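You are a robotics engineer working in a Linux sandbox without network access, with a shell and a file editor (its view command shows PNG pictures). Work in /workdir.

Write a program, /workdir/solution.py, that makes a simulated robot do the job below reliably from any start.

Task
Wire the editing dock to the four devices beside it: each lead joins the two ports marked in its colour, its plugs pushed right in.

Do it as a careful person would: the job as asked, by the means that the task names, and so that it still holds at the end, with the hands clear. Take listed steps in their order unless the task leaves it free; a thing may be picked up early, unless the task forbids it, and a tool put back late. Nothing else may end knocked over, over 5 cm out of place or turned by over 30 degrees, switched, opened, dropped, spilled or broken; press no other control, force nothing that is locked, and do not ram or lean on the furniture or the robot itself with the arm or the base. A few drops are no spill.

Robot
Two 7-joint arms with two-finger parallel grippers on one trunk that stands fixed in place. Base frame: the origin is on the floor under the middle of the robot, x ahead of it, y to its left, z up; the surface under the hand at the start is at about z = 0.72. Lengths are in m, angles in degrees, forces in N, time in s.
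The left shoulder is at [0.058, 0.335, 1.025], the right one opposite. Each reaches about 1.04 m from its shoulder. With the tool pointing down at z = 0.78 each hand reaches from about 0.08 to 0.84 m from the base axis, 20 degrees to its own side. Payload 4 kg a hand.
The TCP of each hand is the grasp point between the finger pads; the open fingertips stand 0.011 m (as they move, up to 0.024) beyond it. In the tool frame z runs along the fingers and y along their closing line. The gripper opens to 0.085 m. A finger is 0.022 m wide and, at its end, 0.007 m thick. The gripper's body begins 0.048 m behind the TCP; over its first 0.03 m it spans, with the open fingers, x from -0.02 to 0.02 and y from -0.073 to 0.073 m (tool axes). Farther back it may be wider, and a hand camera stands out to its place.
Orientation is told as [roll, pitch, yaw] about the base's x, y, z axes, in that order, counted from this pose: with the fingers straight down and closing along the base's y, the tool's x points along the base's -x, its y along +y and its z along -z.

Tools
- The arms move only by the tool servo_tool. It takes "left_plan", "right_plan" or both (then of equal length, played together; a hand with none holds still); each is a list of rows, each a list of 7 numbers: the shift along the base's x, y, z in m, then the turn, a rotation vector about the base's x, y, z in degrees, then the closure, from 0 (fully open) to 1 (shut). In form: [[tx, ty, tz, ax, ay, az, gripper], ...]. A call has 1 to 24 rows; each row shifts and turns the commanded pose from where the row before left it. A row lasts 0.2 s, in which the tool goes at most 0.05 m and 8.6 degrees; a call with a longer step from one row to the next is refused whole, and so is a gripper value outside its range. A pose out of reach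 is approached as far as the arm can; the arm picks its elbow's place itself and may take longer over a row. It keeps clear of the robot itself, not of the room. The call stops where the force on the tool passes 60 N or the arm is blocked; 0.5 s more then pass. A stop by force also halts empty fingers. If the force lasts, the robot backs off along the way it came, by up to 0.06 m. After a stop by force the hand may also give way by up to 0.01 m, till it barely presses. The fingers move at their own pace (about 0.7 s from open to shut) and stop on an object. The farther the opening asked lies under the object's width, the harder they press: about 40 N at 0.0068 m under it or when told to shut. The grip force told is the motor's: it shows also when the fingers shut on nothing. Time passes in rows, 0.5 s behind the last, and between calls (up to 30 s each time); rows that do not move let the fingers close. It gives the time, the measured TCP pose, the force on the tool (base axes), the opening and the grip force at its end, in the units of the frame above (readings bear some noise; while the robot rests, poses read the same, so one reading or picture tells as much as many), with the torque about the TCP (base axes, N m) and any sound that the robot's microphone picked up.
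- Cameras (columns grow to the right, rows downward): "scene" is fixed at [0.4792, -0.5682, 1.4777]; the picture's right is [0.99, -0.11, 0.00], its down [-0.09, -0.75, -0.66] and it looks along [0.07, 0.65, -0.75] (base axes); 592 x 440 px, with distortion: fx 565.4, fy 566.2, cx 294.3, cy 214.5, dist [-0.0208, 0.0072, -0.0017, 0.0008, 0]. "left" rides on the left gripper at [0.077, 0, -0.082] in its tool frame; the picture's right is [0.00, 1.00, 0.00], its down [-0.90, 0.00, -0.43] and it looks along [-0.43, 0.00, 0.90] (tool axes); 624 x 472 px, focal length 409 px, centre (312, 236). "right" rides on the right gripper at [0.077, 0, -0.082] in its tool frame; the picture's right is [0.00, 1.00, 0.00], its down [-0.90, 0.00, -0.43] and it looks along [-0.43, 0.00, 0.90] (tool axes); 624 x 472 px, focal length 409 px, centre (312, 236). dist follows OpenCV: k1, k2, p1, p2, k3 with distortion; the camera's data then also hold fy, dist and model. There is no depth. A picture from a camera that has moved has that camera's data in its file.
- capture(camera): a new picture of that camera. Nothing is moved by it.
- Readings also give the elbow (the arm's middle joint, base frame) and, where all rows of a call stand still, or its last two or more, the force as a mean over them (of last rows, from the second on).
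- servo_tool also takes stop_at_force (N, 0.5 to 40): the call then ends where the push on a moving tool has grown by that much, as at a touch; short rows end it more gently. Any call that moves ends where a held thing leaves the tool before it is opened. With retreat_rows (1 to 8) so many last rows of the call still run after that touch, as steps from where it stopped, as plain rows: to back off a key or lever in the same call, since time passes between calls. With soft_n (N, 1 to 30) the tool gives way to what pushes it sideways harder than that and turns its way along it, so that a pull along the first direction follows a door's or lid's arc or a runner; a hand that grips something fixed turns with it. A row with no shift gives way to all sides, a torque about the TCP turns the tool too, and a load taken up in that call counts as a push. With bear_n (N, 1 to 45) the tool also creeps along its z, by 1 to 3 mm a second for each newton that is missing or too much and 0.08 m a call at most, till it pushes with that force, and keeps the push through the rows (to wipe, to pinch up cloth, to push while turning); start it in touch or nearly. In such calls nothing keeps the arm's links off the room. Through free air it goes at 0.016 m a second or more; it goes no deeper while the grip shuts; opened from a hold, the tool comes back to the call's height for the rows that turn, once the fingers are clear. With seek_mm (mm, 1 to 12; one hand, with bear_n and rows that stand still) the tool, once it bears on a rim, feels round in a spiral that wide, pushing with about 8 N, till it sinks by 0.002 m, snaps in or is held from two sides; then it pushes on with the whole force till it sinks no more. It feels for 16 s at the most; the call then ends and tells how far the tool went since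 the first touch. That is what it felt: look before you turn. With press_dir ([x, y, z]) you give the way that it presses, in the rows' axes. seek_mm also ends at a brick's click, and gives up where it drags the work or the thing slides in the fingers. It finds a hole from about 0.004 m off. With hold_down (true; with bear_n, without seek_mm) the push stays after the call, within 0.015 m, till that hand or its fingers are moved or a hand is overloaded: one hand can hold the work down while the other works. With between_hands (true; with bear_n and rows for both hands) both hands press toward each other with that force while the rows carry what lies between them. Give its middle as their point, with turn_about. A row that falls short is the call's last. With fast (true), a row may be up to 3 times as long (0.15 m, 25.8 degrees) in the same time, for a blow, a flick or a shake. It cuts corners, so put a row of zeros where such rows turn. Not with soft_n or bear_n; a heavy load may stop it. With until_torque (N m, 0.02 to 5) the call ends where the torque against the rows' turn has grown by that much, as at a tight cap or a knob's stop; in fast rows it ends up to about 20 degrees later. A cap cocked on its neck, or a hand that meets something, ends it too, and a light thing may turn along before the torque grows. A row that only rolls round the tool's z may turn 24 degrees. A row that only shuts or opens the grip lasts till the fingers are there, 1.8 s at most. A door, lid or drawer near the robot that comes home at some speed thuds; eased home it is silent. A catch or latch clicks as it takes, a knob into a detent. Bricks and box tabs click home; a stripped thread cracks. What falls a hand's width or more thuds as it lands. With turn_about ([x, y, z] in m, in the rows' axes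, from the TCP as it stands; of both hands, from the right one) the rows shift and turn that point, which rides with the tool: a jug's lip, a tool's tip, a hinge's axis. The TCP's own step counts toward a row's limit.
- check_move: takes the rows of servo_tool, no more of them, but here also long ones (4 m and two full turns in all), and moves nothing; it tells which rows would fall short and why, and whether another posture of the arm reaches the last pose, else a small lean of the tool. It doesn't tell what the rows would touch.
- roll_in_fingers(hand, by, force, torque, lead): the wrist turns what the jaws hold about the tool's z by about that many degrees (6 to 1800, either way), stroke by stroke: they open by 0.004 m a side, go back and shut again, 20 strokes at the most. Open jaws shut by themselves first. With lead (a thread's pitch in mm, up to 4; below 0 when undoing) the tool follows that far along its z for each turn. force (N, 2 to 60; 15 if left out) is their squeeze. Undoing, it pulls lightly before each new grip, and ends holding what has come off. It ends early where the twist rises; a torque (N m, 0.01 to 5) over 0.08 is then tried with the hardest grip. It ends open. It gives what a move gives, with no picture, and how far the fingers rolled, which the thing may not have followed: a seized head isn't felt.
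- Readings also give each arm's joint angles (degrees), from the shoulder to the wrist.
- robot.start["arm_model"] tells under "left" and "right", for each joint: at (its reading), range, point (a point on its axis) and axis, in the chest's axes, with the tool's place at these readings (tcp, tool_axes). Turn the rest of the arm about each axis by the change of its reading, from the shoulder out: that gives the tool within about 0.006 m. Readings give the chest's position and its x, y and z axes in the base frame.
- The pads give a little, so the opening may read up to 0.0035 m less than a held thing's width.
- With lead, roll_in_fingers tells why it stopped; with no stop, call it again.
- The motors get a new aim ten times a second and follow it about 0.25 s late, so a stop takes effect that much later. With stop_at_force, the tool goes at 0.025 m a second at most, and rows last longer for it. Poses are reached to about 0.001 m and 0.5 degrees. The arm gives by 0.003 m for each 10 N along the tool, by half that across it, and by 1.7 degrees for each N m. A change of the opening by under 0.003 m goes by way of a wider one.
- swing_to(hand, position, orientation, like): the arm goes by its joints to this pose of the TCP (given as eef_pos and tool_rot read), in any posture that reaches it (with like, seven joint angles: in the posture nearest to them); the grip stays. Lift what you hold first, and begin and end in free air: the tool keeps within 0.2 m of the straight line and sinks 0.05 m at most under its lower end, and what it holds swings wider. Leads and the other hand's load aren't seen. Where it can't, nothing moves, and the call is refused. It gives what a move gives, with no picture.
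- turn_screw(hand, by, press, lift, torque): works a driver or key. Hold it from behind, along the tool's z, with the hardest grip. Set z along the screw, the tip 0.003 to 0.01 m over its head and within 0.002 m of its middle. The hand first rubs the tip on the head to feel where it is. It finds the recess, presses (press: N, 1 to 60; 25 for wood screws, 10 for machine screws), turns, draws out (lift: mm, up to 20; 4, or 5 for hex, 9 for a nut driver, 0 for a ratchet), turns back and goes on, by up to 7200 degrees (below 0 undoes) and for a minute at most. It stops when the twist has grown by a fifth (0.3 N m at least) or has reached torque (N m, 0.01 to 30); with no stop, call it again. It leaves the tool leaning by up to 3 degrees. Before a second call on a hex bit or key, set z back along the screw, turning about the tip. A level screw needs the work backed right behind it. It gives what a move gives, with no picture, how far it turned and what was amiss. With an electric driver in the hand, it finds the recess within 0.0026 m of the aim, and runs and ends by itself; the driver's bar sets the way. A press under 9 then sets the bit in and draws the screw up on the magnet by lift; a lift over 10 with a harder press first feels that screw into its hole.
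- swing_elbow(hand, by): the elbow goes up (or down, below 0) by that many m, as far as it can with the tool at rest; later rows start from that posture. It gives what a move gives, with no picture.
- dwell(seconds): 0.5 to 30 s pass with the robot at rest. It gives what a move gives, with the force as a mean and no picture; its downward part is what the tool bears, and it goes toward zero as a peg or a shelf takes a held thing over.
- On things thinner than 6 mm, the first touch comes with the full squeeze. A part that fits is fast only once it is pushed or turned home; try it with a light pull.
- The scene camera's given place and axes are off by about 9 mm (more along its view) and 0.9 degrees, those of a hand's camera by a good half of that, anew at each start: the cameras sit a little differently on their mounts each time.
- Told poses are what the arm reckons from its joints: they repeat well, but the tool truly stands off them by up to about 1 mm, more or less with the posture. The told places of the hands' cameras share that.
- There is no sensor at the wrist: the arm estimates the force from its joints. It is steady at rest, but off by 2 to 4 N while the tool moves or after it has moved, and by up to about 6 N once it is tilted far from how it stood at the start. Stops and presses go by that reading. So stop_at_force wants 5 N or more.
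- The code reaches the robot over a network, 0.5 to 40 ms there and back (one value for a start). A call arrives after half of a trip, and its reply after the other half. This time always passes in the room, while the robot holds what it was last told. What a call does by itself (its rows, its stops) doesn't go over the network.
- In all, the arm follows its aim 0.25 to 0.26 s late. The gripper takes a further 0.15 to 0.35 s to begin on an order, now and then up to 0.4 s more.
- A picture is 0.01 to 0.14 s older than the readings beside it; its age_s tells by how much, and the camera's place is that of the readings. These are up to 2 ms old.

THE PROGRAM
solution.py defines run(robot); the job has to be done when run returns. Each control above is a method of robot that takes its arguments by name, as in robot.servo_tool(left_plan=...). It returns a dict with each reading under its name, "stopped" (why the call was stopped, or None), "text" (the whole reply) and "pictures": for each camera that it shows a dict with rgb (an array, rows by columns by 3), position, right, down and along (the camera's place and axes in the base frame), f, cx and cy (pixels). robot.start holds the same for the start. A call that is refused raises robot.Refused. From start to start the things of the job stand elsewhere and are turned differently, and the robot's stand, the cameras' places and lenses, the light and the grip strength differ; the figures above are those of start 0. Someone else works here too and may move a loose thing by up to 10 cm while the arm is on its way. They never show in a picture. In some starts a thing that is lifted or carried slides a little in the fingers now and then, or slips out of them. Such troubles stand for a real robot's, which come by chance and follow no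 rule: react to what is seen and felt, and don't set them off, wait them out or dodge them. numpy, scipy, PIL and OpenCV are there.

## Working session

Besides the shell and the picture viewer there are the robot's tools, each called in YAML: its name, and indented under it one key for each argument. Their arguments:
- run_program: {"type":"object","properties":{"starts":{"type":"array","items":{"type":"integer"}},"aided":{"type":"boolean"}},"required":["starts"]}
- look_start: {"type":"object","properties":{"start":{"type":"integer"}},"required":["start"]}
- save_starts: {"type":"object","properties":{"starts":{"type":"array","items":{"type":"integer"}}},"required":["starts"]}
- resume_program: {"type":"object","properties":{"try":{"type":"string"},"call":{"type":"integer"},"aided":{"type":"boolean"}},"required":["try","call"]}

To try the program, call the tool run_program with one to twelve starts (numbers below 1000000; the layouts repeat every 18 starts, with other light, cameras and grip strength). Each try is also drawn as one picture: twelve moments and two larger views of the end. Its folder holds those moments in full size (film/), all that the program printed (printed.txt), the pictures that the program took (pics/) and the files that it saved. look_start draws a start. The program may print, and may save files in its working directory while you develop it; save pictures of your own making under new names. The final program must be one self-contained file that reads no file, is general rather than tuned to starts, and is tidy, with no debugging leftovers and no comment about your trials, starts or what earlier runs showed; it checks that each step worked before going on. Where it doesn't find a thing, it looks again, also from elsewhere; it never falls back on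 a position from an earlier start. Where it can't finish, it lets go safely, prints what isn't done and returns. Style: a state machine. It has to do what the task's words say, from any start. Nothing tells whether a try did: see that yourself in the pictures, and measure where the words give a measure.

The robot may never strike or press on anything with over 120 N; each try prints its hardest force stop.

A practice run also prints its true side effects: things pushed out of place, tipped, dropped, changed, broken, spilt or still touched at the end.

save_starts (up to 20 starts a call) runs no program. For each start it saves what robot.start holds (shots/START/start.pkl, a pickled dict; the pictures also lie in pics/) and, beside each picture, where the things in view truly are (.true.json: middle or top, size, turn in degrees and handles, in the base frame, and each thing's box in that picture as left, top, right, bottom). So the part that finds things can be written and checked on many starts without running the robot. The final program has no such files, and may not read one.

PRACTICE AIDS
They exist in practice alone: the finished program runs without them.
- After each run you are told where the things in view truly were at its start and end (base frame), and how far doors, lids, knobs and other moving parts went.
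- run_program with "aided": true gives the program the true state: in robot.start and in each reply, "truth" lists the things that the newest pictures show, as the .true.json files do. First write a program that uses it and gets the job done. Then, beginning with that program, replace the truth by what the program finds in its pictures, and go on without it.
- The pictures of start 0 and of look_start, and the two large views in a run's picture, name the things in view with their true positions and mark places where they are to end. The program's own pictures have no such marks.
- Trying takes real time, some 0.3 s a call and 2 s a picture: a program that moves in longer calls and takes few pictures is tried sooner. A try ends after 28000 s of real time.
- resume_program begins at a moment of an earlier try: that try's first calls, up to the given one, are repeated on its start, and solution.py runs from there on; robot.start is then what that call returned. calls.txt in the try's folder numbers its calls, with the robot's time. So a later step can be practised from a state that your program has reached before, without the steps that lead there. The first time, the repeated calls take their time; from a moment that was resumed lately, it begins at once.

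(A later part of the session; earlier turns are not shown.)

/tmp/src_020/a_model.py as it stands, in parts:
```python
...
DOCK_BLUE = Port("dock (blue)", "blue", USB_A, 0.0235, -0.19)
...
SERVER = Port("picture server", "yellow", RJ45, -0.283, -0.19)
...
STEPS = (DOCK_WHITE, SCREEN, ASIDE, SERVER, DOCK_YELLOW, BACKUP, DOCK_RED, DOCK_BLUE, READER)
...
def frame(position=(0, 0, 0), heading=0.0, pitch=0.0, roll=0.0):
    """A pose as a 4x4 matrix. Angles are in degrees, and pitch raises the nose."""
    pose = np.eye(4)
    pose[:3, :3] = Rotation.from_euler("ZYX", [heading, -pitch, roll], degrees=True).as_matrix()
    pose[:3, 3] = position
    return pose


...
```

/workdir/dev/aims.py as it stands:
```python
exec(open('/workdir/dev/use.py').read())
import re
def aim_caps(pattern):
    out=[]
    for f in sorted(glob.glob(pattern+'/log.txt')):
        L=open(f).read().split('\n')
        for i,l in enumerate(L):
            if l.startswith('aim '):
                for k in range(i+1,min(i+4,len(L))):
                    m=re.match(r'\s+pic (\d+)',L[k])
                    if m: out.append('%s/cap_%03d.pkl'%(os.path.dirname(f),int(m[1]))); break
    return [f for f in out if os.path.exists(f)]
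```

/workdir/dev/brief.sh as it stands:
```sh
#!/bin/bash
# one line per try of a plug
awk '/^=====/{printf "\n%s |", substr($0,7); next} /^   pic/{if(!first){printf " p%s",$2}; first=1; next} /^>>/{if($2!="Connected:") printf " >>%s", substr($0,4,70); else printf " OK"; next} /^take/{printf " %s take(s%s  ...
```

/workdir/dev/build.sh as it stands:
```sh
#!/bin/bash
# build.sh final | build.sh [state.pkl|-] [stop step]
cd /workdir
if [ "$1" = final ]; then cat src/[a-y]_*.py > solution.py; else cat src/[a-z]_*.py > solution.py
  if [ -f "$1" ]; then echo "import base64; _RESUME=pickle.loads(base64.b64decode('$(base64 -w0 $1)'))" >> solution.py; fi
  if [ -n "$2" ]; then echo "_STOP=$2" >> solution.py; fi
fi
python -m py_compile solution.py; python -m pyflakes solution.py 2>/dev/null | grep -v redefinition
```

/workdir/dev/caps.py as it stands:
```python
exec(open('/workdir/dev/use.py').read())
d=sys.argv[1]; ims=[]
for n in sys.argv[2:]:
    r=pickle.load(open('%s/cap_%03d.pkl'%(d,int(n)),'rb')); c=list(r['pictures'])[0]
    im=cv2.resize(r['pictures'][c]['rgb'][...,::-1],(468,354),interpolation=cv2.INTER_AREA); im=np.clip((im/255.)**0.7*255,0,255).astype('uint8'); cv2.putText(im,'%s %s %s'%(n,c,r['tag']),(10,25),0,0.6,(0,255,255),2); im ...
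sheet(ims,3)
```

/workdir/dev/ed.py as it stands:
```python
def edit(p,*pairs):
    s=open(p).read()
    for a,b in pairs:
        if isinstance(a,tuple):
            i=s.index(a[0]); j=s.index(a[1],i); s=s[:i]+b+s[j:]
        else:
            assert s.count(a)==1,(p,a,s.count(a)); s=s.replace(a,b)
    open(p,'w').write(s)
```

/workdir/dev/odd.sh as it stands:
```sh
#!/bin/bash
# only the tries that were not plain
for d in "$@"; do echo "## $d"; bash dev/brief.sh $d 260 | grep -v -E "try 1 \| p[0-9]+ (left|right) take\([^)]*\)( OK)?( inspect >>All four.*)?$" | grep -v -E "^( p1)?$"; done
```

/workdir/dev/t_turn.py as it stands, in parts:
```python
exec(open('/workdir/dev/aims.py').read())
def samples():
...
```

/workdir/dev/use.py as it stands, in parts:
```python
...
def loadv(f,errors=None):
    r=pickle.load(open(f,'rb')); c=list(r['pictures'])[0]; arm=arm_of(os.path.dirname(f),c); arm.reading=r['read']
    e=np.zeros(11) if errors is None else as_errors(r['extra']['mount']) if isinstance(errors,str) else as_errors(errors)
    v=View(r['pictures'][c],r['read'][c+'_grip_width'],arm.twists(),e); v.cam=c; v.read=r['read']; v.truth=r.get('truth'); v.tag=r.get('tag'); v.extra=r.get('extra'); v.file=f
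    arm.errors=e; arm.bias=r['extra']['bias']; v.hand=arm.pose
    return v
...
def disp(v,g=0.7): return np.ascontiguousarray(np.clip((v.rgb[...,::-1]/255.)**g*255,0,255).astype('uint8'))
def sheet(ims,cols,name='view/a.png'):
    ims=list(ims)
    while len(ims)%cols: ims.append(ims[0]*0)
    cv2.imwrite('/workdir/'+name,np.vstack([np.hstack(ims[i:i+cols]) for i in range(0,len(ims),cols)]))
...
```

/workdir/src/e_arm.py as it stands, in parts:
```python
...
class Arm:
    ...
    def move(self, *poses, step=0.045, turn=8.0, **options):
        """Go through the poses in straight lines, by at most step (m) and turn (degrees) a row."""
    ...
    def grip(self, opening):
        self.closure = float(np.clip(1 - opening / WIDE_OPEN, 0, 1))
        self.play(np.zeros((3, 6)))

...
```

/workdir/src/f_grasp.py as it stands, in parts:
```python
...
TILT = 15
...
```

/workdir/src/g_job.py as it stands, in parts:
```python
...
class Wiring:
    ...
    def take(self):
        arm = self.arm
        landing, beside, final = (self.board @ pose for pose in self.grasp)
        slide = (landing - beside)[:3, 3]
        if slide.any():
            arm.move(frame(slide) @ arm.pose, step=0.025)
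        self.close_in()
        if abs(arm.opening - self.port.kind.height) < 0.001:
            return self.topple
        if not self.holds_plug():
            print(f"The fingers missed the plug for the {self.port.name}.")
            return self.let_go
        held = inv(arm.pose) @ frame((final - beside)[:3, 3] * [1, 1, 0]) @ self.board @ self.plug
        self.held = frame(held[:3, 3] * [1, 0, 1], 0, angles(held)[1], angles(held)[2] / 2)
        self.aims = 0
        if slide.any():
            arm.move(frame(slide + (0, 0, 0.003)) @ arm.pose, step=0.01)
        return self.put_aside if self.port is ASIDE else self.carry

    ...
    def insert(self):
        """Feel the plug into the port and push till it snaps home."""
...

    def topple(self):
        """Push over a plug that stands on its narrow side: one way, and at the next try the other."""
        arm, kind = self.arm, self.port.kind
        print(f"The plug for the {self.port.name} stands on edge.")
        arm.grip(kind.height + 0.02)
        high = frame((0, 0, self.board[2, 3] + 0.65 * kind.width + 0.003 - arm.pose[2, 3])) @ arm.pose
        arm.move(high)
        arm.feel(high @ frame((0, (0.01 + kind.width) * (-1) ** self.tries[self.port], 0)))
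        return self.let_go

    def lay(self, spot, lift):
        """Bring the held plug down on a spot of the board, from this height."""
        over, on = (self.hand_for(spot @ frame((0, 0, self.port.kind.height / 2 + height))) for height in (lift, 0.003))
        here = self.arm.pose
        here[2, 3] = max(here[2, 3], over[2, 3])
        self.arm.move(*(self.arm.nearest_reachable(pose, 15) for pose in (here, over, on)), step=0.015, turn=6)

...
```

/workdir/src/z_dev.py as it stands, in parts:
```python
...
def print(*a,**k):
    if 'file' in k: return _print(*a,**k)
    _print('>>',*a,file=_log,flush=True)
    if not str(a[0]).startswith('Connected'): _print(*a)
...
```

```bash
cd /workdir; bash dev/odd.sh runs/040_start5011; grep -E "^(topple|let_go)" runs/040_start5011/log.txt | cut -c1-120; grep -E "^=====|pic " runs/040_start5011/log.txt | awk '/=====/{printf "\n%s",$0} /pic/{printf " %s",$2}' | sed -n '4,13p'
```

```text
## runs/040_start5011
dock (white) try 1 | p16 left take(s0 a16 t15 r-10) >>INJECT edge -65
dock (white) try 2 | p20 left take(s-0 a0 t15 r0) OK
picture server try 1 | p36 right take(s-0 a0 t15 r0) >>INJECT edge 65
picture server try 2 | p40
picture server try 3 | p43 tug
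picture server try 4 | p46 right take(s-0 a-0 t15 r0) topple >>The plug for the picture server stands on edge.
picture server try 5 | p49 right take(s-0 a0 t15 r-0) topple >>The plug for the picture server stands on edge.
dock (yellow) try 1 | p52 left take(s12 a-8 t15 r10) topple >>The plug for the dock (yellow) stands on edge.
dock (yellow) try 2 | p55 left take(s0 a0 t15 r-0) topple >>The plug for the dock (yellow) stands on edge.
dock (yellow) try 3 | p58 left take(s-0 a0 t15 r0) topple >>The plug for the dock (yellow) stands on edge.
dock (yellow) try 4 | p61 left take(s0 a-0 t15 r0) topple >>The plug for the dock (yellow) stands on edge.
dock (yellow) try 5 | p64 left take(s0 a0 t15 r-0) topple >>The plug for the dock (yellow) stands on edge.
backup unit try 1 | p67 left take(s0 a0 t15 r0) >>INJECT edge -65
backup unit try 2 | p71 left take(s0 a0 t15 r-0) OK
let_go left t=123 c=81 w 0.0410 at [-149.5  -22.6  149.9] [-0.2  9.8  0. ]
let_go right t=223 c=161 w 0.0169 at [-153.6 -296.7    7.5] [-90.1  16.1  -0.1]
let_go right t=260 c=184 w 0.0353 at [-150.2 -282.8  149.9] [-0.  10.1  0.1]
let_go right t=295 c=212 w 0.0029 at [-119.9 -214.2    7.4] [-73.6  15.2  -0.6]
topple right t=314 c=227 
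let_go right t=318 c=230 w 0.0331 at [ -74.7 -268.7   11.9] [-63.8  15.    0. ]
topple right t=337 c=245 
let_go right t=341 c=248 w 0.0331 at [-100.3 -290.4   13.1] [-52.1  15.1   0.1]
topple left t=367 c=266 
let_go left t=371 c=269 w 0.0331 at [-99.7 128.5  12.6] [71.1 14.8  0.1]
topple left t=391 c=284 
let_go left t=395 c=287 w 0.0331 at [-131.2  142.    12.6] [62.6 15.  -0.1]
topple left t=415 c=302 
let_go left t=419 c=305 w 0.0331 at [-100.1  126.5   12.7] [67.8 15.   0. ]
topple left t=438 c=320 
let_go left t=442 c=323 w 0.0331 at [-130.6  142.    12.9] [64.6 15.3 -0.1]
topple left t=464 c=339 
let_go left t=468 c=342 w 0.0331 at [-100.4  127.7   13.1] [67.8 14.8 -0.2]
let_go left t=509 c=366 w 0.0338 at [-149.5  275.4  150.5] [ 0.1 10.2  0. ]
===== preview screen try 1 28 29 30 31 32
===== place aside try 1 33 34 35
===== picture server try 1 picture 36 37 38 39
===== picture server try 2 picture 40 41 42
===== picture server try 3 picture 43 44 45
===== picture server try 4 picture 46 47 48
===== picture server try 5 picture 49 50 51
===== dock (yellow) try 1 52 53 54
===== dock (yellow) try 2 55 56 57
===== dock (yellow) try 3 58 59 60
```

```bash
cd /workdir; python dev/caps.py runs/040_start5011 40 42 46 48 51 52 54 57 60
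```

```text
(no output)
```

View /workdir/view/a.png

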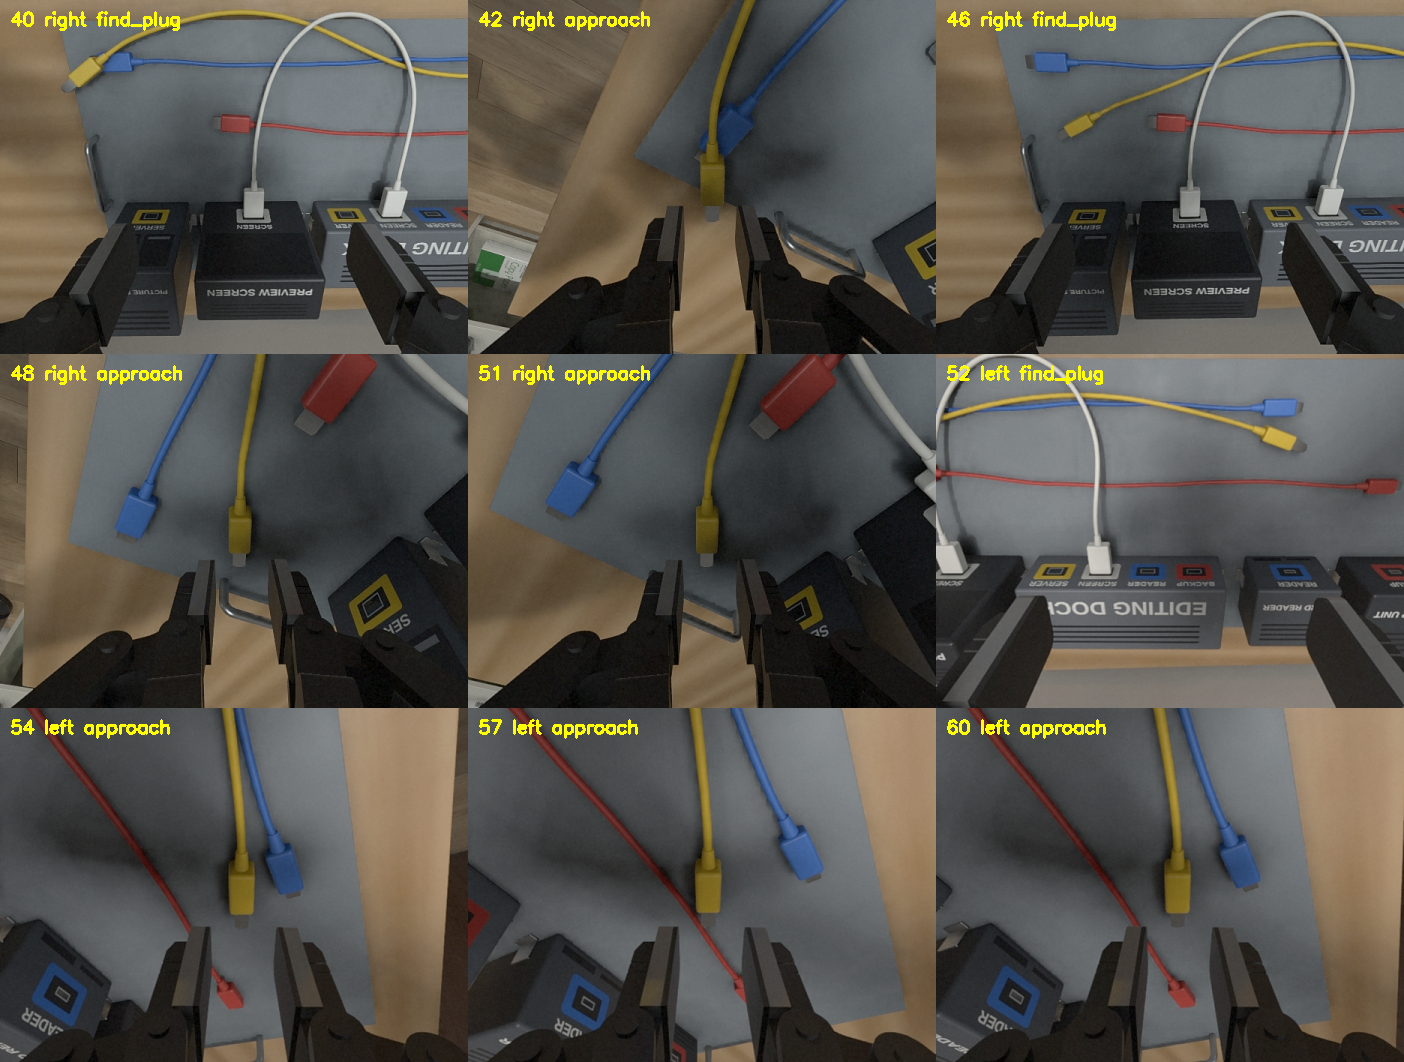

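```bash
cd /workdir; cat > /tmp/e.py <<'EOF'
import sys; sys.path.insert(0,'dev')
from ed import edit
edit('src/g_job.py',
(('    def topple(self):','    def lay(self'),'''    def roll_over(self):
        """Roll a plug that stood on its narrow side till it lands flat: one way, and at the next try the other."""
        arm, side = self.arm, (-1) ** self.tries[self.port]
        print(f"The plug for the {self.port.name} stands on edge.")
        place = self.board @ frame((-0.14, np.clip(self.plug[1, 3], -0.26, 0.26), 0.03))
        upright, *rolled = (place @ frame(roll=roll) @ frame(pitch=TILT) for roll in (0, 65 * side, -65 * side))
        rolled = next(filter(arm.reaches, rolled), upright)
        arm.move(frame((0, 0, 0.03)) @ arm.pose, upright, rolled, step=0.02, turn=5)
        arm.grip(self.port.kind.width + 0.015)
        arm.move(rolled @ frame((0, 0, 0.04)), frame((0, 0, 0.1)) @ upright, step=0.02, turn=5)
        return self.let_go

'''),("return self.topple","return self.roll_over"))
EOF
python /tmp/e.py; sed -i 's/|topple)/|roll_over)/' dev/brief.sh; ls runs/040_start5011/state_21*; bash dev/build.sh runs/040_start5011/state_214.pkl 4
```

```text
runs/040_start5011/state_214.pkl
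```

resume_program:
  try: "040_start5011"
  call: 214

```text
start 5011: the program ran to its end; ended at 1491 s after 824 calls; force stops 0; side effects: none; picture: runs/041_start5011/film.png
truly, at the start (base frame, m): red lead middle [0.644, 0.059, 0.733]; red plug middle [0.635, -0.162, 0.736], turned 178.0 degrees; red plug middle [0.654, 0.277, 0.735], turned -2.0 degrees; blue lead middle [0.573, 0.062, 0.733]; blue plug middle [0.563, -0.159, 0.736], turned 178.0 degrees; blue plug middle [0.582, 0.28, 0.735], turned -2.0 degrees; white lead middle [0.678, -0.004, 0.734]; white plug middle [0.687, 0.215, 0.736], turned -2.0 degrees; white plug middle [0.669, -0.222, 0.736], turned 178.0 degrees; yellow lead middle [0.606, -0.001, 0.734]; yellow plug middle [0.615, 0.222, 0.737], turned -2.0 degrees; yellow plug middle [0.597, -0.223, 0.737], turned 178.0 degrees; dock board middle [0.685, 0.026, 0.788], turned -92.0 degrees
truly, at the end (base frame, m): red lead middle [0.614, 0.215, 0.745]; red plug middle [0.713, 0.095, 0.762], turned -92.0 degrees; blue lead middle [0.516, 0.069, 0.731]; blue plug middle [0.605, 0.075, 0.739], turned -55.0 degrees; white lead middle [0.597, -0.048, 0.746]; white plug middle [0.708, 0.001, 0.763], turned -93.0 degrees; white plug middle [0.701, -0.147, 0.762], turned -93.0 degrees; yellow lead middle [0.564, -0.124, 0.743]; yellow plug middle [0.598, 0.016, 0.74], turned 78.0 degrees; yellow plug middle [0.701, -0.258, 0.763], turned 88.0 degrees
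The plug for the picture server stands on edge.
The plug for the picture server stands on edge.
The plug for the dock (yellow) stands on edge.
take: stopped in row 9 (left hand): the force on the tool changed by as much as was asked; the commanded pose now lies on the row's line, as far along as the tool got
take: stopped in row 9 (left hand): the force on the tool changed by as much as was asked; the commanded pose now lies on the row's line, as far along as the tool got
The plug for the dock (yellow) stands on edge.
The plug for the dock (yellow) stands on edge.
The plug for the picture server stands on edge.
take: stopped in row 9 (left hand): the force on the tool changed by as much as was asked; the commanded pose now lies on the row's line, as far along as the tool got
The plug has come loose from the card reader.
The plug has come loose from the dock (blue).
The plug for the dock (blue) stands on edge.
The plug for the dock (blue) stands on edge.
The plug for the dock (blue) stands on edge.
The plug for the card reader stands on edge.
The plug for the card reader stands on edge.
The plug for the card reader stands on edge.
The plug for the card reader stands on edge.
The plug for the dock (blue) stands on edge.
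The plug for the dock (blue) stands on edge.
The plug for the dock (blue) stands on edge.
The plug for the card reader stands on edge.
The plug for the card reader stands on edge.
The plug for the card reader stands on edge.
Not done: no plug in the card reader, dock (blue), dock (yellow).
```

```bash
cd /workdir; bash dev/odd.sh runs/041_start5011 | cut -c1-170; grep -E "pop|thud" runs/041_start5011/log.txt | cut -c1-150
```

```text
## runs/041_start5011
picture server try 4 | p1 right take(s0 a0 t15 r0) roll_over >>The plug for the picture server stands on edge.
picture server try 5 | p4 right take(s0 a0 t15 r0) roll_over >>The plug for the picture server stands on edge.
dock (yellow) try 1 | p7 left take(s35 a-8 t15 r14) roll_over >>The plug for the dock (yellow) stands on edge.
dock (yellow) try 2 | p10 left take(s0 a0 t1 r0) >>take: stopped in row 9 (left hand): the force on the tool changed by a recover
dock (yellow) try 3 | p13 left take(s0 a0 t1 r-0) >>take: stopped in row 9 (left hand): the force on the tool changed by a recover
dock (yellow) try 4 | p16 left take(s-0 a0 t1 r0) roll_over >>The plug for the dock (yellow) stands on edge.
dock (yellow) try 5 | p19 left take(s-0 a0 t15 r-0) roll_over >>The plug for the dock (yellow) stands on edge.
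picture server try 6 | p48 right take(s0 a0 t15 r0) roll_over >>The plug for the picture server stands on edge.
picture server try 7 | p51 right take(s0 a-0 t15 r0) OK
dock (yellow) try 6 | p59 tug
dock (yellow) try 7 | p65 left take(s12 a8 t1 r-5) >>take: stopped in row 9 (left hand): the force on the tool changed by a recover
dock (yellow) try 8 | p68 left take(s36 a8 t1 r-5) set_down inspect >>The plug has come loose from the card reader. >>The plug has come loose from the dock (blue).
dock (blue) try 2 | p78
dock (blue) try 3 | p86 right take(s0 a0 t15 r0) roll_over >>The plug for the dock (blue) stands on edge.
dock (blue) try 4 | p94 left take(s-0 a0 t15 r0) roll_over >>The plug for the dock (blue) stands on edge.
dock (blue) try 5 | p103 left take(s0 a0 t15 r-0) roll_over >>The plug for the dock (blue) stands on edge.
card reader try 2 | p112 left take(s0 a0 t15 r0) roll_over >>The plug for the card reader stands on edge.
card reader try 3 | p116 left take(s-0 a-0 t15 r0) roll_over >>The plug for the card reader stands on edge.
card reader try 4 | p120 left take(s0 a0 t15 r0) roll_over >>The plug for the card reader stands on edge.
card reader try 5 | p124 left take(s-0 a0 t15 r0) roll_over >>The plug for the card reader stands on edge.
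dock (blue) try 6 | p128 left take(s0 a0 t15 r0) roll_over >>The plug for the dock (blue) stands on edge.
dock (blue) try 7 | p134 left take(s0 a-0 t15 r0) roll_over >>The plug for the dock (blue) stands on edge.
dock (blue) try 8 | p143 left take(s0 a0 t15 r0) roll_over >>The plug for the dock (blue) stands on edge.
card reader try 6 | p149 left take(s0 a0 t15 r0) roll_over >>The plug for the card reader stands on edge.
card reader try 7 | p153 left take(s0 a-8 t15 r10) roll_over >>The plug for the card reader stands on edge.
card reader try 8 | p157 left take(s-0 a0 t15 r-0) roll_over >>The plug for the card reader stands on edge. inspect >>Not done: no plug in the card reader, dock (blue), d
   call 595 left F [-1.   1.3  0.4] w 0.0151  ['heard: pop, pop']
```

```bash
cd /workdir; cat > /tmp/e.py <<'EOF'
import sys; sys.path.insert(0,'dev')
from ed import edit
edit('src/g_job.py',
(('    def roll_over(self):','    def lay(self'),''),
('''        if abs(arm.opening - self.port.kind.height) < 0.001:
            return self.roll_over
''',''))
EOF
python /tmp/e.py; bash dev/build.sh final; cp solution.py dev/final_042.py; bash dev/build.sh -; nproc
```

```text
2
```

run_program:
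  starts: [6000,6001,6002,6003,6004,6005,6006,6007,6008,6009,6013,6017]

```text
start 6000: the program ran to its end; ended at 457 s after 334 calls; force stops 0; side effects: none; picture: runs/042_start6000/film.png
truly, at the start (base frame, m): red lead middle [0.627, -0.002, 0.733]; red plug middle [0.636, -0.222, 0.736], turned -178.0 degrees; red plug middle [0.618, 0.216, 0.735], turned 2.0 degrees; blue lead middle [0.555, -0.005, 0.733]; blue plug middle [0.564, -0.225, 0.736], turned -178.0 degrees; blue plug middle [0.546, 0.213, 0.735], turned 2.0 degrees; white lead middle [0.666, -0.062, 0.734]; white plug middle [0.657, 0.157, 0.736], turned 2.0 degrees; white plug middle [0.674, -0.28, 0.736], turned -178.0 degrees; yellow lead middle [0.594, -0.065, 0.734]; yellow plug middle [0.585, 0.158, 0.737], turned 2.0 degrees; yellow plug middle [0.603, -0.287, 0.737], turned -178.0 degrees; dock board middle [0.67, -0.031, 0.788], turned -88.0 degrees
truly, at the end (base frame, m): red lead middle [0.581, 0.146, 0.747]; red plug middle [0.692, 0.04, 0.763], turned -88.0 degrees; red plug middle [0.683, 0.244, 0.762], turned -88.0 degrees; blue lead middle [0.578, 0.062, 0.745]; blue plug middle [0.694, -0.007, 0.763], turned -88.0 degrees; blue plug middle [0.688, 0.138, 0.762], turned -88.0 degrees; white lead middle [0.586, -0.125, 0.746]; white plug middle [0.695, -0.054, 0.763], turned -88.0 degrees; white plug middle [0.701, -0.203, 0.763], turned -88.0 degrees; yellow lead middle [0.596, -0.208, 0.747]; yellow plug middle [0.701, -0.101, 0.763], turned -88.0 degrees; yellow plug middle [0.709, -0.313, 0.763], turned -88.0 degrees
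All four leads are connected.

start 6001: the program ran to its end; ended at 461 s after 333 calls; force stops 0; side effects: none; picture: runs/042_start6001/film.png
truly, at the start (base frame, m): red lead middle [0.644, 0.058, 0.733]; red plug middle [0.635, -0.162, 0.736], turned 178.0 degrees; red plug middle [0.654, 0.276, 0.735], turned -2.0 degrees; blue lead middle [0.573, 0.061, 0.733]; blue plug middle [0.563, -0.159, 0.736], turned 178.0 degrees; blue plug middle [0.582, 0.279, 0.735], turned -2.0 degrees; white lead middle [0.678, -0.004, 0.734]; white plug middle [0.687, 0.214, 0.736], turned -2.0 degrees; white plug middle [0.669, -0.222, 0.736], turned 178.0 degrees; yellow lead middle [0.606, -0.001, 0.734]; yellow plug middle [0.615, 0.221, 0.737], turned -2.0 degrees; yellow plug middle [0.597, -0.223, 0.737], turned 178.0 degrees; dock board middle [0.685, 0.026, 0.788], turned -92.0 degrees
truly, at the end (base frame, m): red lead middle [0.611, 0.21, 0.747]; red plug middle [0.713, 0.095, 0.763], turned -93.0 degrees; red plug middle [0.721, 0.3, 0.762], turned -92.0 degrees; blue lead middle [0.601, 0.125, 0.745]; blue plug middle [0.711, 0.048, 0.763], turned -92.0 degrees; blue plug middle [0.716, 0.192, 0.762], turned -92.0 degrees; white lead middle [0.593, -0.06, 0.745]; white plug middle [0.708, 0.001, 0.763], turned -92.0 degrees; white plug middle [0.701, -0.147, 0.762], turned -92.0 degrees; yellow lead middle [0.597, -0.145, 0.746]; yellow plug middle [0.71, -0.046, 0.763], turned -92.0 degrees; yellow plug middle [0.701, -0.258, 0.763], turned -92.0 degrees
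All four leads are connected.

start 6002: the program ran to its end; ended at 462 s after 340 calls; force stops 0; side effects: none; picture: runs/042_start6002/film.png
truly, at the start (base frame, m): red lead middle [0.631, -0.015, 0.733]; red plug middle [0.636, -0.236, 0.736], turned -179.0 degrees; red plug middle [0.626, 0.203, 0.735], turned 1.0 degrees; blue lead middle [0.559, -0.017, 0.733]; blue plug middle [0.564, -0.237, 0.736], turned -179.0 degrees; blue plug middle [0.554, 0.201, 0.735], turned 1.0 degrees; white lead middle [0.668, -0.075, 0.734]; white plug middle [0.663, 0.143, 0.736], turned 1.0 degrees; white plug middle [0.673, -0.294, 0.736], turned -179.0 degrees; yellow lead middle [0.596, -0.077, 0.734]; yellow plug middle [0.591, 0.146, 0.737], turned 1.0 degrees; yellow plug middle [0.601, -0.299, 0.737], turned -179.0 degrees
truly, at the end (base frame, m): red lead middle [0.588, 0.134, 0.747]; red plug middle [0.696, 0.026, 0.762], turned -89.0 degrees; red plug middle [0.692, 0.23, 0.763], turned -89.0 degrees; blue lead middle [0.583, 0.048, 0.745]; blue plug middle [0.697, -0.022, 0.763], turned -88.0 degrees; blue plug middle [0.694, 0.124, 0.762], turned -89.0 degrees; white lead middle [0.587, -0.136, 0.746]; white plug middle [0.698, -0.068, 0.763], turned -89.0 degrees; white plug middle [0.701, -0.217, 0.763], turned -89.0 degrees; yellow lead middle [0.596, -0.22, 0.746]; yellow plug middle [0.703, -0.115, 0.763], turned -89.0 degrees; yellow plug middle [0.707, -0.327, 0.763], turned -89.0 degrees
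All four leads are connected.

start 6003: the program ran to its end; ended at 458 s after 332 calls; force stops 0; side effects: none; picture: runs/042_start6003/film.png
truly, at the start (base frame, m): red lead middle [0.641, 0.004, 0.733]; red plug middle [0.638, -0.216, 0.736], turned 179.0 degrees; red plug middle [0.643, 0.222, 0.735], turned -1.0 degrees; blue lead middle [0.569, 0.005, 0.733]; blue plug middle [0.566, -0.216, 0.736], turned 179.0 degrees; blue plug middle [0.571, 0.223, 0.735], turned -1.0 degrees; white lead middle [0.676, -0.057, 0.734]; white plug middle [0.678, 0.161, 0.736], turned -1.0 degrees; white plug middle [0.674, -0.276, 0.736], turned 179.0 degrees; yellow lead middle [0.604, -0.056, 0.734]; yellow plug middle [0.606, 0.166, 0.737], turned -1.0 degrees; yellow plug middle [0.602, -0.279, 0.737], turned 179.0 degrees; dock board middle [0.682, -0.027, 0.788], turned -91.0 degrees
truly, at the end (base frame, m): red lead middle [0.602, 0.154, 0.747]; red plug middle [0.707, 0.043, 0.763], turned -91.0 degrees; red plug middle [0.709, 0.247, 0.763], turned -91.0 degrees; blue lead middle [0.595, 0.07, 0.745]; blue plug middle [0.707, -0.004, 0.762], turned -90.0 degrees; blue plug middle [0.708, 0.14, 0.763], turned -91.0 degrees; white lead middle [0.593, -0.117, 0.746]; white plug middle [0.706, -0.051, 0.763], turned -91.0 degrees; white plug middle [0.704, -0.199, 0.763], turned -91.0 degrees; yellow lead middle [0.6, -0.2, 0.746]; yellow plug middle [0.709, -0.098, 0.763], turned -91.0 degrees; yellow plug middle [0.707, -0.311, 0.763], turned -91.0 degrees
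All four leads are connected.

start 6004: the program ran to its end; ended at 484 s after 363 calls; force stops 0; side effects: none; picture: runs/042_start6004/film.png
truly, at the start (base frame, m): red lead middle [0.634, 0.057, 0.733]; red plug middle [0.64, -0.163, 0.736], turned -178.0 degrees; red plug middle [0.628, 0.275, 0.735], turned 2.0 degrees; blue lead middle [0.562, 0.055, 0.733]; blue plug middle [0.568, -0.165, 0.736], turned -178.0 degrees; blue plug middle [0.556, 0.273, 0.735], turned 2.0 degrees; white lead middle [0.672, -0.003, 0.734]; white plug middle [0.666, 0.215, 0.736], turned 2.0 degrees; white plug middle [0.678, -0.221, 0.736], turned -178.0 degrees; yellow lead middle [0.6, -0.005, 0.734]; yellow plug middle [0.594, 0.218, 0.737], turned 2.0 degrees; yellow plug middle [0.606, -0.227, 0.737], turned -178.0 degrees; dock board middle [0.677, 0.027, 0.788], turned -88.0 degrees
truly, at the end (base frame, m): red lead middle [0.59, 0.206, 0.746]; red plug middle [0.7, 0.098, 0.763], turned -89.0 degrees; red plug middle [0.693, 0.303, 0.762], turned -89.0 degrees; blue lead middle [0.586, 0.122, 0.745]; blue plug middle [0.701, 0.051, 0.763], turned -88.0 degrees; blue plug middle [0.697, 0.196, 0.762], turned -89.0 degrees; white lead middle [0.591, -0.066, 0.746]; white plug middle [0.701, 0.004, 0.763], turned -89.0 degrees; white plug middle [0.705, -0.144, 0.762], turned -88.0 degrees; yellow lead middle [0.601, -0.148, 0.746]; yellow plug middle [0.706, -0.043, 0.763], turned -88.0 degrees; yellow plug middle [0.712, -0.255, 0.763], turned -88.0 degrees
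aim: stopped in row 1 (left hand): the held thing left the tool; the commanded pose is now the measured one
All four leads are connected.

start 6005: the program ran to its end; ended at 461 s after 329 calls; force stops 0; side effects: none; picture: runs/042_start6005/film.png
truly, at the start (base frame, m): red lead middle [0.622, -0.016, 0.733]; red plug middle [0.622, -0.237, 0.736], turned 180.0 degrees; red plug middle [0.623, 0.202, 0.735], turned 0.0 degrees; blue lead middle [0.55, -0.016, 0.733]; blue plug middle [0.55, -0.236, 0.736], turned 180.0 degrees; blue plug middle [0.551, 0.202, 0.735], turned 0.0 degrees; white lead middle [0.658, -0.077, 0.734]; white plug middle [0.658, 0.141, 0.736], turned 0.0 degrees; white plug middle [0.658, -0.296, 0.736], turned 180.0 degrees; yellow lead middle [0.586, -0.077, 0.734]; yellow plug middle [0.586, 0.145, 0.737], turned 0.0 degrees; yellow plug middle [0.586, -0.299, 0.737], turned 180.0 degrees; dock board middle [0.664, -0.047, 0.788], turned -90.0 degrees
truly, at the end (base frame, m): red lead middle [0.583, 0.133, 0.746]; red plug middle [0.689, 0.023, 0.762], turned -90.0 degrees; red plug middle [0.689, 0.228, 0.762], turned -90.0 degrees; blue lead middle [0.576, 0.05, 0.746]; blue plug middle [0.689, -0.023, 0.763], turned -90.0 degrees; blue plug middle [0.689, 0.121, 0.763], turned -90.0 degrees; white lead middle [0.576, -0.137, 0.746]; white plug middle [0.688, -0.07, 0.763], turned -90.0 degrees; white plug middle [0.688, -0.219, 0.763], turned -90.0 degrees; yellow lead middle [0.583, -0.22, 0.746]; yellow plug middle [0.692, -0.117, 0.763], turned -90.0 degrees; yellow plug middle [0.692, -0.33, 0.763], turned -90.0 degrees
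All four leads are connected.

start 6006: the program ran to its end; ended at 479 s after 349 calls; force stops 0; side effects: none; picture: runs/042_start6006/film.png
truly, at the start (base frame, m): red lead middle [0.656, -0.077, 0.733]; red plug middle [0.663, -0.297, 0.736], turned -178.0 degrees; red plug middle [0.649, 0.142, 0.735], turned 2.0 degrees; blue lead middle [0.584, -0.079, 0.733]; blue plug middle [0.591, -0.299, 0.736], turned -178.0 degrees; blue plug middle [0.577, 0.139, 0.735], turned 2.0 degrees; white lead middle [0.694, -0.136, 0.734]; white plug middle [0.687, 0.082, 0.736], turned 2.0 degrees; white plug middle [0.701, -0.355, 0.736], turned -178.0 degrees; yellow lead middle [0.622, -0.139, 0.734]; yellow plug middle [0.615, 0.084, 0.737], turned 2.0 degrees; yellow plug middle [0.629, -0.361, 0.737], turned -178.0 degrees; dock board middle [0.699, -0.106, 0.788], turned -88.0 degrees
truly, at the end (base frame, m): red lead middle [0.612, 0.072, 0.747]; red plug middle [0.721, -0.035, 0.763], turned -88.0 degrees; red plug middle [0.715, 0.17, 0.763], turned -88.0 degrees; blue lead middle [0.608, -0.013, 0.744]; blue plug middle [0.723, -0.082, 0.762], turned -88.0 degrees; blue plug middle [0.718, 0.063, 0.762], turned -88.0 degrees; white lead middle [0.613, -0.199, 0.745]; white plug middle [0.723, -0.129, 0.762], turned -89.0 degrees; white plug middle [0.728, -0.278, 0.762], turned -88.0 degrees; yellow lead middle [0.624, -0.282, 0.746]; yellow plug middle [0.729, -0.176, 0.763], turned -88.0 degrees; yellow plug middle [0.735, -0.388, 0.763], turned -88.0 degrees
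All four leads are connected.

start 6007: the program ran to its end; ended at 442 s after 330 calls; force stops 0; side effects: none; picture: runs/042_start6007/film.png
truly, at the start (base frame, m): red lead middle [0.639, 0.089, 0.733]; red plug middle [0.627, -0.131, 0.736], turned 177.0 degrees; red plug middle [0.651, 0.307, 0.735], turned -3.0 degrees; blue lead middle [0.567, 0.093, 0.733]; blue plug middle [0.555, -0.127, 0.736], turned 177.0 degrees; blue plug middle [0.58, 0.311, 0.735], turned -3.0 degrees; white lead middle [0.672, 0.026, 0.734]; white plug middle [0.684, 0.244, 0.736], turned -3.0 degrees; white plug middle [0.66, -0.192, 0.736], turned 177.0 degrees; yellow lead middle [0.6, 0.03, 0.734]; yellow plug middle [0.612, 0.252, 0.737], turned -3.0 degrees; yellow plug middle [0.588, -0.192, 0.737], turned 177.0 degrees; dock board middle [0.68, 0.056, 0.788], turned -93.0 degrees
truly, at the end (base frame, m): red lead middle [0.608, 0.24, 0.748]; red plug middle [0.708, 0.125, 0.763], turned -93.0 degrees; red plug middle [0.719, 0.329, 0.763], turned -93.0 degrees; blue lead middle [0.597, 0.158, 0.746]; blue plug middle [0.705, 0.078, 0.763], turned -93.0 degrees; blue plug middle [0.713, 0.222, 0.763], turned -93.0 degrees; white lead middle [0.586, -0.031, 0.746]; white plug middle [0.702, 0.031, 0.763], turned -93.0 degrees; white plug middle [0.693, -0.117, 0.763], turned -93.0 degrees; yellow lead middle [0.589, -0.113, 0.747]; yellow plug middle [0.703, -0.016, 0.763], turned -93.0 degrees; yellow plug middle [0.691, -0.228, 0.763], turned -93.0 degrees
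All four leads are connected.

start 6008: the program ran to its end; ended at 498 s after 363 calls; force stops 0; side effects: none; picture: runs/042_start6008/film.png
truly, at the start (base frame, m): red lead middle [0.636, -0.036, 0.733]; red plug middle [0.63, -0.256, 0.736], turned 178.0 degrees; red plug middle [0.643, 0.182, 0.735], turned -2.0 degrees; blue lead middle [0.564, -0.034, 0.733]; blue plug middle [0.558, -0.254, 0.736], turned 178.0 degrees; blue plug middle [0.571, 0.184, 0.735], turned -2.0 degrees; white lead middle [0.671, -0.098, 0.734]; white plug middle [0.677, 0.12, 0.736], turned -2.0 degrees; white plug middle [0.664, -0.316, 0.736], turned 178.0 degrees; yellow lead middle [0.599, -0.096, 0.734]; yellow plug middle [0.605, 0.127, 0.737], turned -2.0 degrees; yellow plug middle [0.592, -0.318, 0.737], turned 178.0 degrees; dock board middle [0.678, -0.068, 0.788], turned -92.0 degrees
truly, at the end (base frame, m): red lead middle [0.601, 0.115, 0.747]; red plug middle [0.704, 0.002, 0.763], turned -92.0 degrees; red plug middle [0.71, 0.206, 0.762], turned -92.0 degrees; blue lead middle [0.592, 0.03, 0.745]; blue plug middle [0.703, -0.045, 0.762], turned -92.0 degrees; blue plug middle [0.707, 0.099, 0.762], turned -92.0 degrees; white lead middle [0.586, -0.156, 0.745]; white plug middle [0.7, -0.092, 0.763], turned -92.0 degrees; white plug middle [0.696, -0.241, 0.762], turned -91.0 degrees; yellow lead middle [0.592, -0.239, 0.746]; yellow plug middle [0.703, -0.139, 0.763], turned -92.0 degrees; yellow plug middle [0.697, -0.352, 0.763], turned -92.0 degrees
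The plug for the picture server has swung in the fingers.
All four leads are connected.

start 6009: the program ran to its end; ended at 473 s after 349 calls; force stops 0; side effects: none; picture: runs/042_start6009/film.png
truly, at the start (base frame, m): red lead middle [0.648, 0.085, 0.733]; red plug middle [0.629, -0.134, 0.736], turned 175.0 degrees; red plug middle [0.668, 0.303, 0.735], turned -5.0 degrees; blue lead middle [0.577, 0.092, 0.733]; blue plug middle [0.557, -0.128, 0.736], turned 175.0 degrees; blue plug middle [0.596, 0.309, 0.735], turned -5.0 degrees; white lead middle [0.679, 0.021, 0.734]; white plug middle [0.698, 0.239, 0.736], turned -5.0 degrees; white plug middle [0.659, -0.196, 0.736], turned 175.0 degrees; yellow lead middle [0.607, 0.028, 0.734]; yellow plug middle [0.627, 0.25, 0.737], turned -5.0 degrees; yellow plug middle [0.587, -0.194, 0.737], turned 175.0 degrees; dock board middle [0.687, 0.051, 0.788], turned -95.0 degrees
truly, at the end (base frame, m): red lead middle [0.622, 0.237, 0.746]; red plug middle [0.718, 0.119, 0.762], turned -95.0 degrees; red plug middle [0.736, 0.322, 0.762], turned -95.0 degrees; blue lead middle [0.612, 0.162, 0.745]; blue plug middle [0.714, 0.072, 0.763], turned -95.0 degrees; blue plug middle [0.726, 0.215, 0.762], turned -94.0 degrees; white lead middle [0.591, -0.031, 0.745]; white plug middle [0.709, 0.025, 0.762], turned -95.0 degrees; white plug middle [0.695, -0.122, 0.763], turned -95.0 degrees; yellow lead middle [0.591, -0.115, 0.747]; yellow plug middle [0.708, -0.022, 0.763], turned -95.0 degrees; yellow plug middle [0.689, -0.233, 0.763], turned -95.0 degrees
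All four leads are connected.

start 6013: the program ran to its end; ended at 401 s after 309 calls; force stops 0; side effects: none; picture: runs/042_start6013/film.png
truly, at the start (base frame, m): red lead middle [0.409, 0.47, 0.733]; red plug middle [0.568, 0.316, 0.736], turned -134.0 degrees; red plug middle [0.253, 0.622, 0.735], turned 46.0 degrees; blue lead middle [0.359, 0.418, 0.733]; blue plug middle [0.517, 0.265, 0.736], turned -134.0 degrees; blue plug middle [0.203, 0.57, 0.735], turned 46.0 degrees; white lead middle [0.478, 0.453, 0.734]; white plug middle [0.321, 0.605, 0.736], turned 46.0 degrees; white plug middle [0.635, 0.301, 0.736], turned -134.0 degrees; yellow lead middle [0.428, 0.402, 0.734]; yellow plug middle [0.268, 0.557, 0.737], turned 46.0 degrees; yellow plug middle [0.588, 0.247, 0.737], turned -134.0 degrees; dock board middle [0.461, 0.478, 0.788], turned -44.0 degrees
truly, at the end (base frame, m): red lead middle [0.275, 0.545, 0.747]; red plug middle [0.427, 0.545, 0.763], turned -44.0 degrees; red plug middle [0.28, 0.687, 0.763], turned -44.0 degrees; blue lead middle [0.328, 0.485, 0.744]; blue plug middle [0.461, 0.512, 0.762], turned -44.0 degrees; blue plug middle [0.357, 0.613, 0.762], turned -44.0 degrees; white lead middle [0.466, 0.35, 0.746]; white plug middle [0.494, 0.479, 0.763], turned -44.0 degrees; white plug middle [0.601, 0.375, 0.763], turned -43.0 degrees; yellow lead middle [0.529, 0.299, 0.747]; yellow plug middle [0.531, 0.449, 0.763], turned -44.0 degrees; yellow plug middle [0.683, 0.301, 0.763], turned -44.0 degrees; dock board middle [0.461, 0.478, 0.788], turned -44.0 degrees
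All four leads are connected.

start 6017: the program ran to its end; ended at 423 s after 323 calls; force stops 0; side effects: none; picture: runs/042_start6017/film.png
truly, at the start (base frame, m): red lead middle [0.427, 0.453, 0.733]; red plug middle [0.584, 0.298, 0.736], turned -135.0 degrees; red plug middle [0.273, 0.607, 0.735], turned 45.0 degrees; blue lead middle [0.377, 0.402, 0.733]; blue plug middle [0.533, 0.247, 0.736], turned -135.0 degrees; blue plug middle [0.222, 0.556, 0.735], turned 45.0 degrees; white lead middle [0.496, 0.436, 0.734]; white plug middle [0.341, 0.59, 0.736], turned 45.0 degrees; white plug middle [0.651, 0.282, 0.736], turned -135.0 degrees; yellow lead middle [0.445, 0.385, 0.734]; yellow plug middle [0.288, 0.542, 0.737], turned 45.0 degrees; yellow plug middle [0.603, 0.228, 0.737], turned -135.0 degrees; dock board middle [0.479, 0.461, 0.788], turned -45.0 degrees
truly, at the end (base frame, m): red lead middle [0.293, 0.53, 0.747]; red plug middle [0.446, 0.528, 0.763], turned -45.0 degrees; blue lead middle [0.344, 0.475, 0.745]; blue plug middle [0.48, 0.495, 0.763], turned -45.0 degrees; blue plug middle [0.376, 0.597, 0.762], turned -46.0 degrees; white lead middle [0.482, 0.334, 0.745]; white plug middle [0.512, 0.461, 0.762], turned -45.0 degrees; white plug middle [0.618, 0.357, 0.763], turned -45.0 degrees; yellow lead middle [0.545, 0.282, 0.747]; yellow plug middle [0.549, 0.431, 0.763], turned -45.0 degrees; yellow plug middle [0.699, 0.281, 0.763], turned -45.0 degrees; dock board middle [0.479, 0.461, 0.788], turned -45.0 degrees
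All four leads are connected.
```

```bash
cd /workdir; bash dev/odd.sh runs/042_* | cut -c1-190; cat > /tmp/t.py <<'EOF'
exec(open('/workdir/dev/aims.py').read())
ims=[]
for f in aim_caps('runs/042_*'):
    v=loadv(f,'own'); port=STEPS[v.extra['port']]
    if port is DOCK_BLUE or ('6008' in f and port is SERVER) :
        im=cv2.resize(disp(v),(350,265),interpolation=cv2.INTER_AREA); cv2.putText(im,f[14:-4],(3,18),0,0.6,(0,255,0),2); ims.append(im)
sheet(ims,4)
EOF
python /tmp/t.py
```

```text
## runs/042_start6000
## runs/042_start6001
## runs/042_start6002
## runs/042_start6003
## runs/042_start6004
card reader try 1 | p62 left take(s0 a0 t15 r0) >>aim: stopped in row 1 (left hand): the held thing left the tool; the c recover
card reader try 2 | p67 left take(s-0 a0 t15 r0) OK inspect >>All four leads are connected.
## runs/042_start6005
## runs/042_start6006
## runs/042_start6007
## runs/042_start6008
picture server try 1 | p31 right take(s-0 a0 t15 r0) >>The plug for the picture server has swung in the fingers. set_down
picture server try 2 | p37 right take(s0 a-0 t15 r0) OK
## runs/042_start6009
## runs/042_start6013
## runs/042_start6017
```

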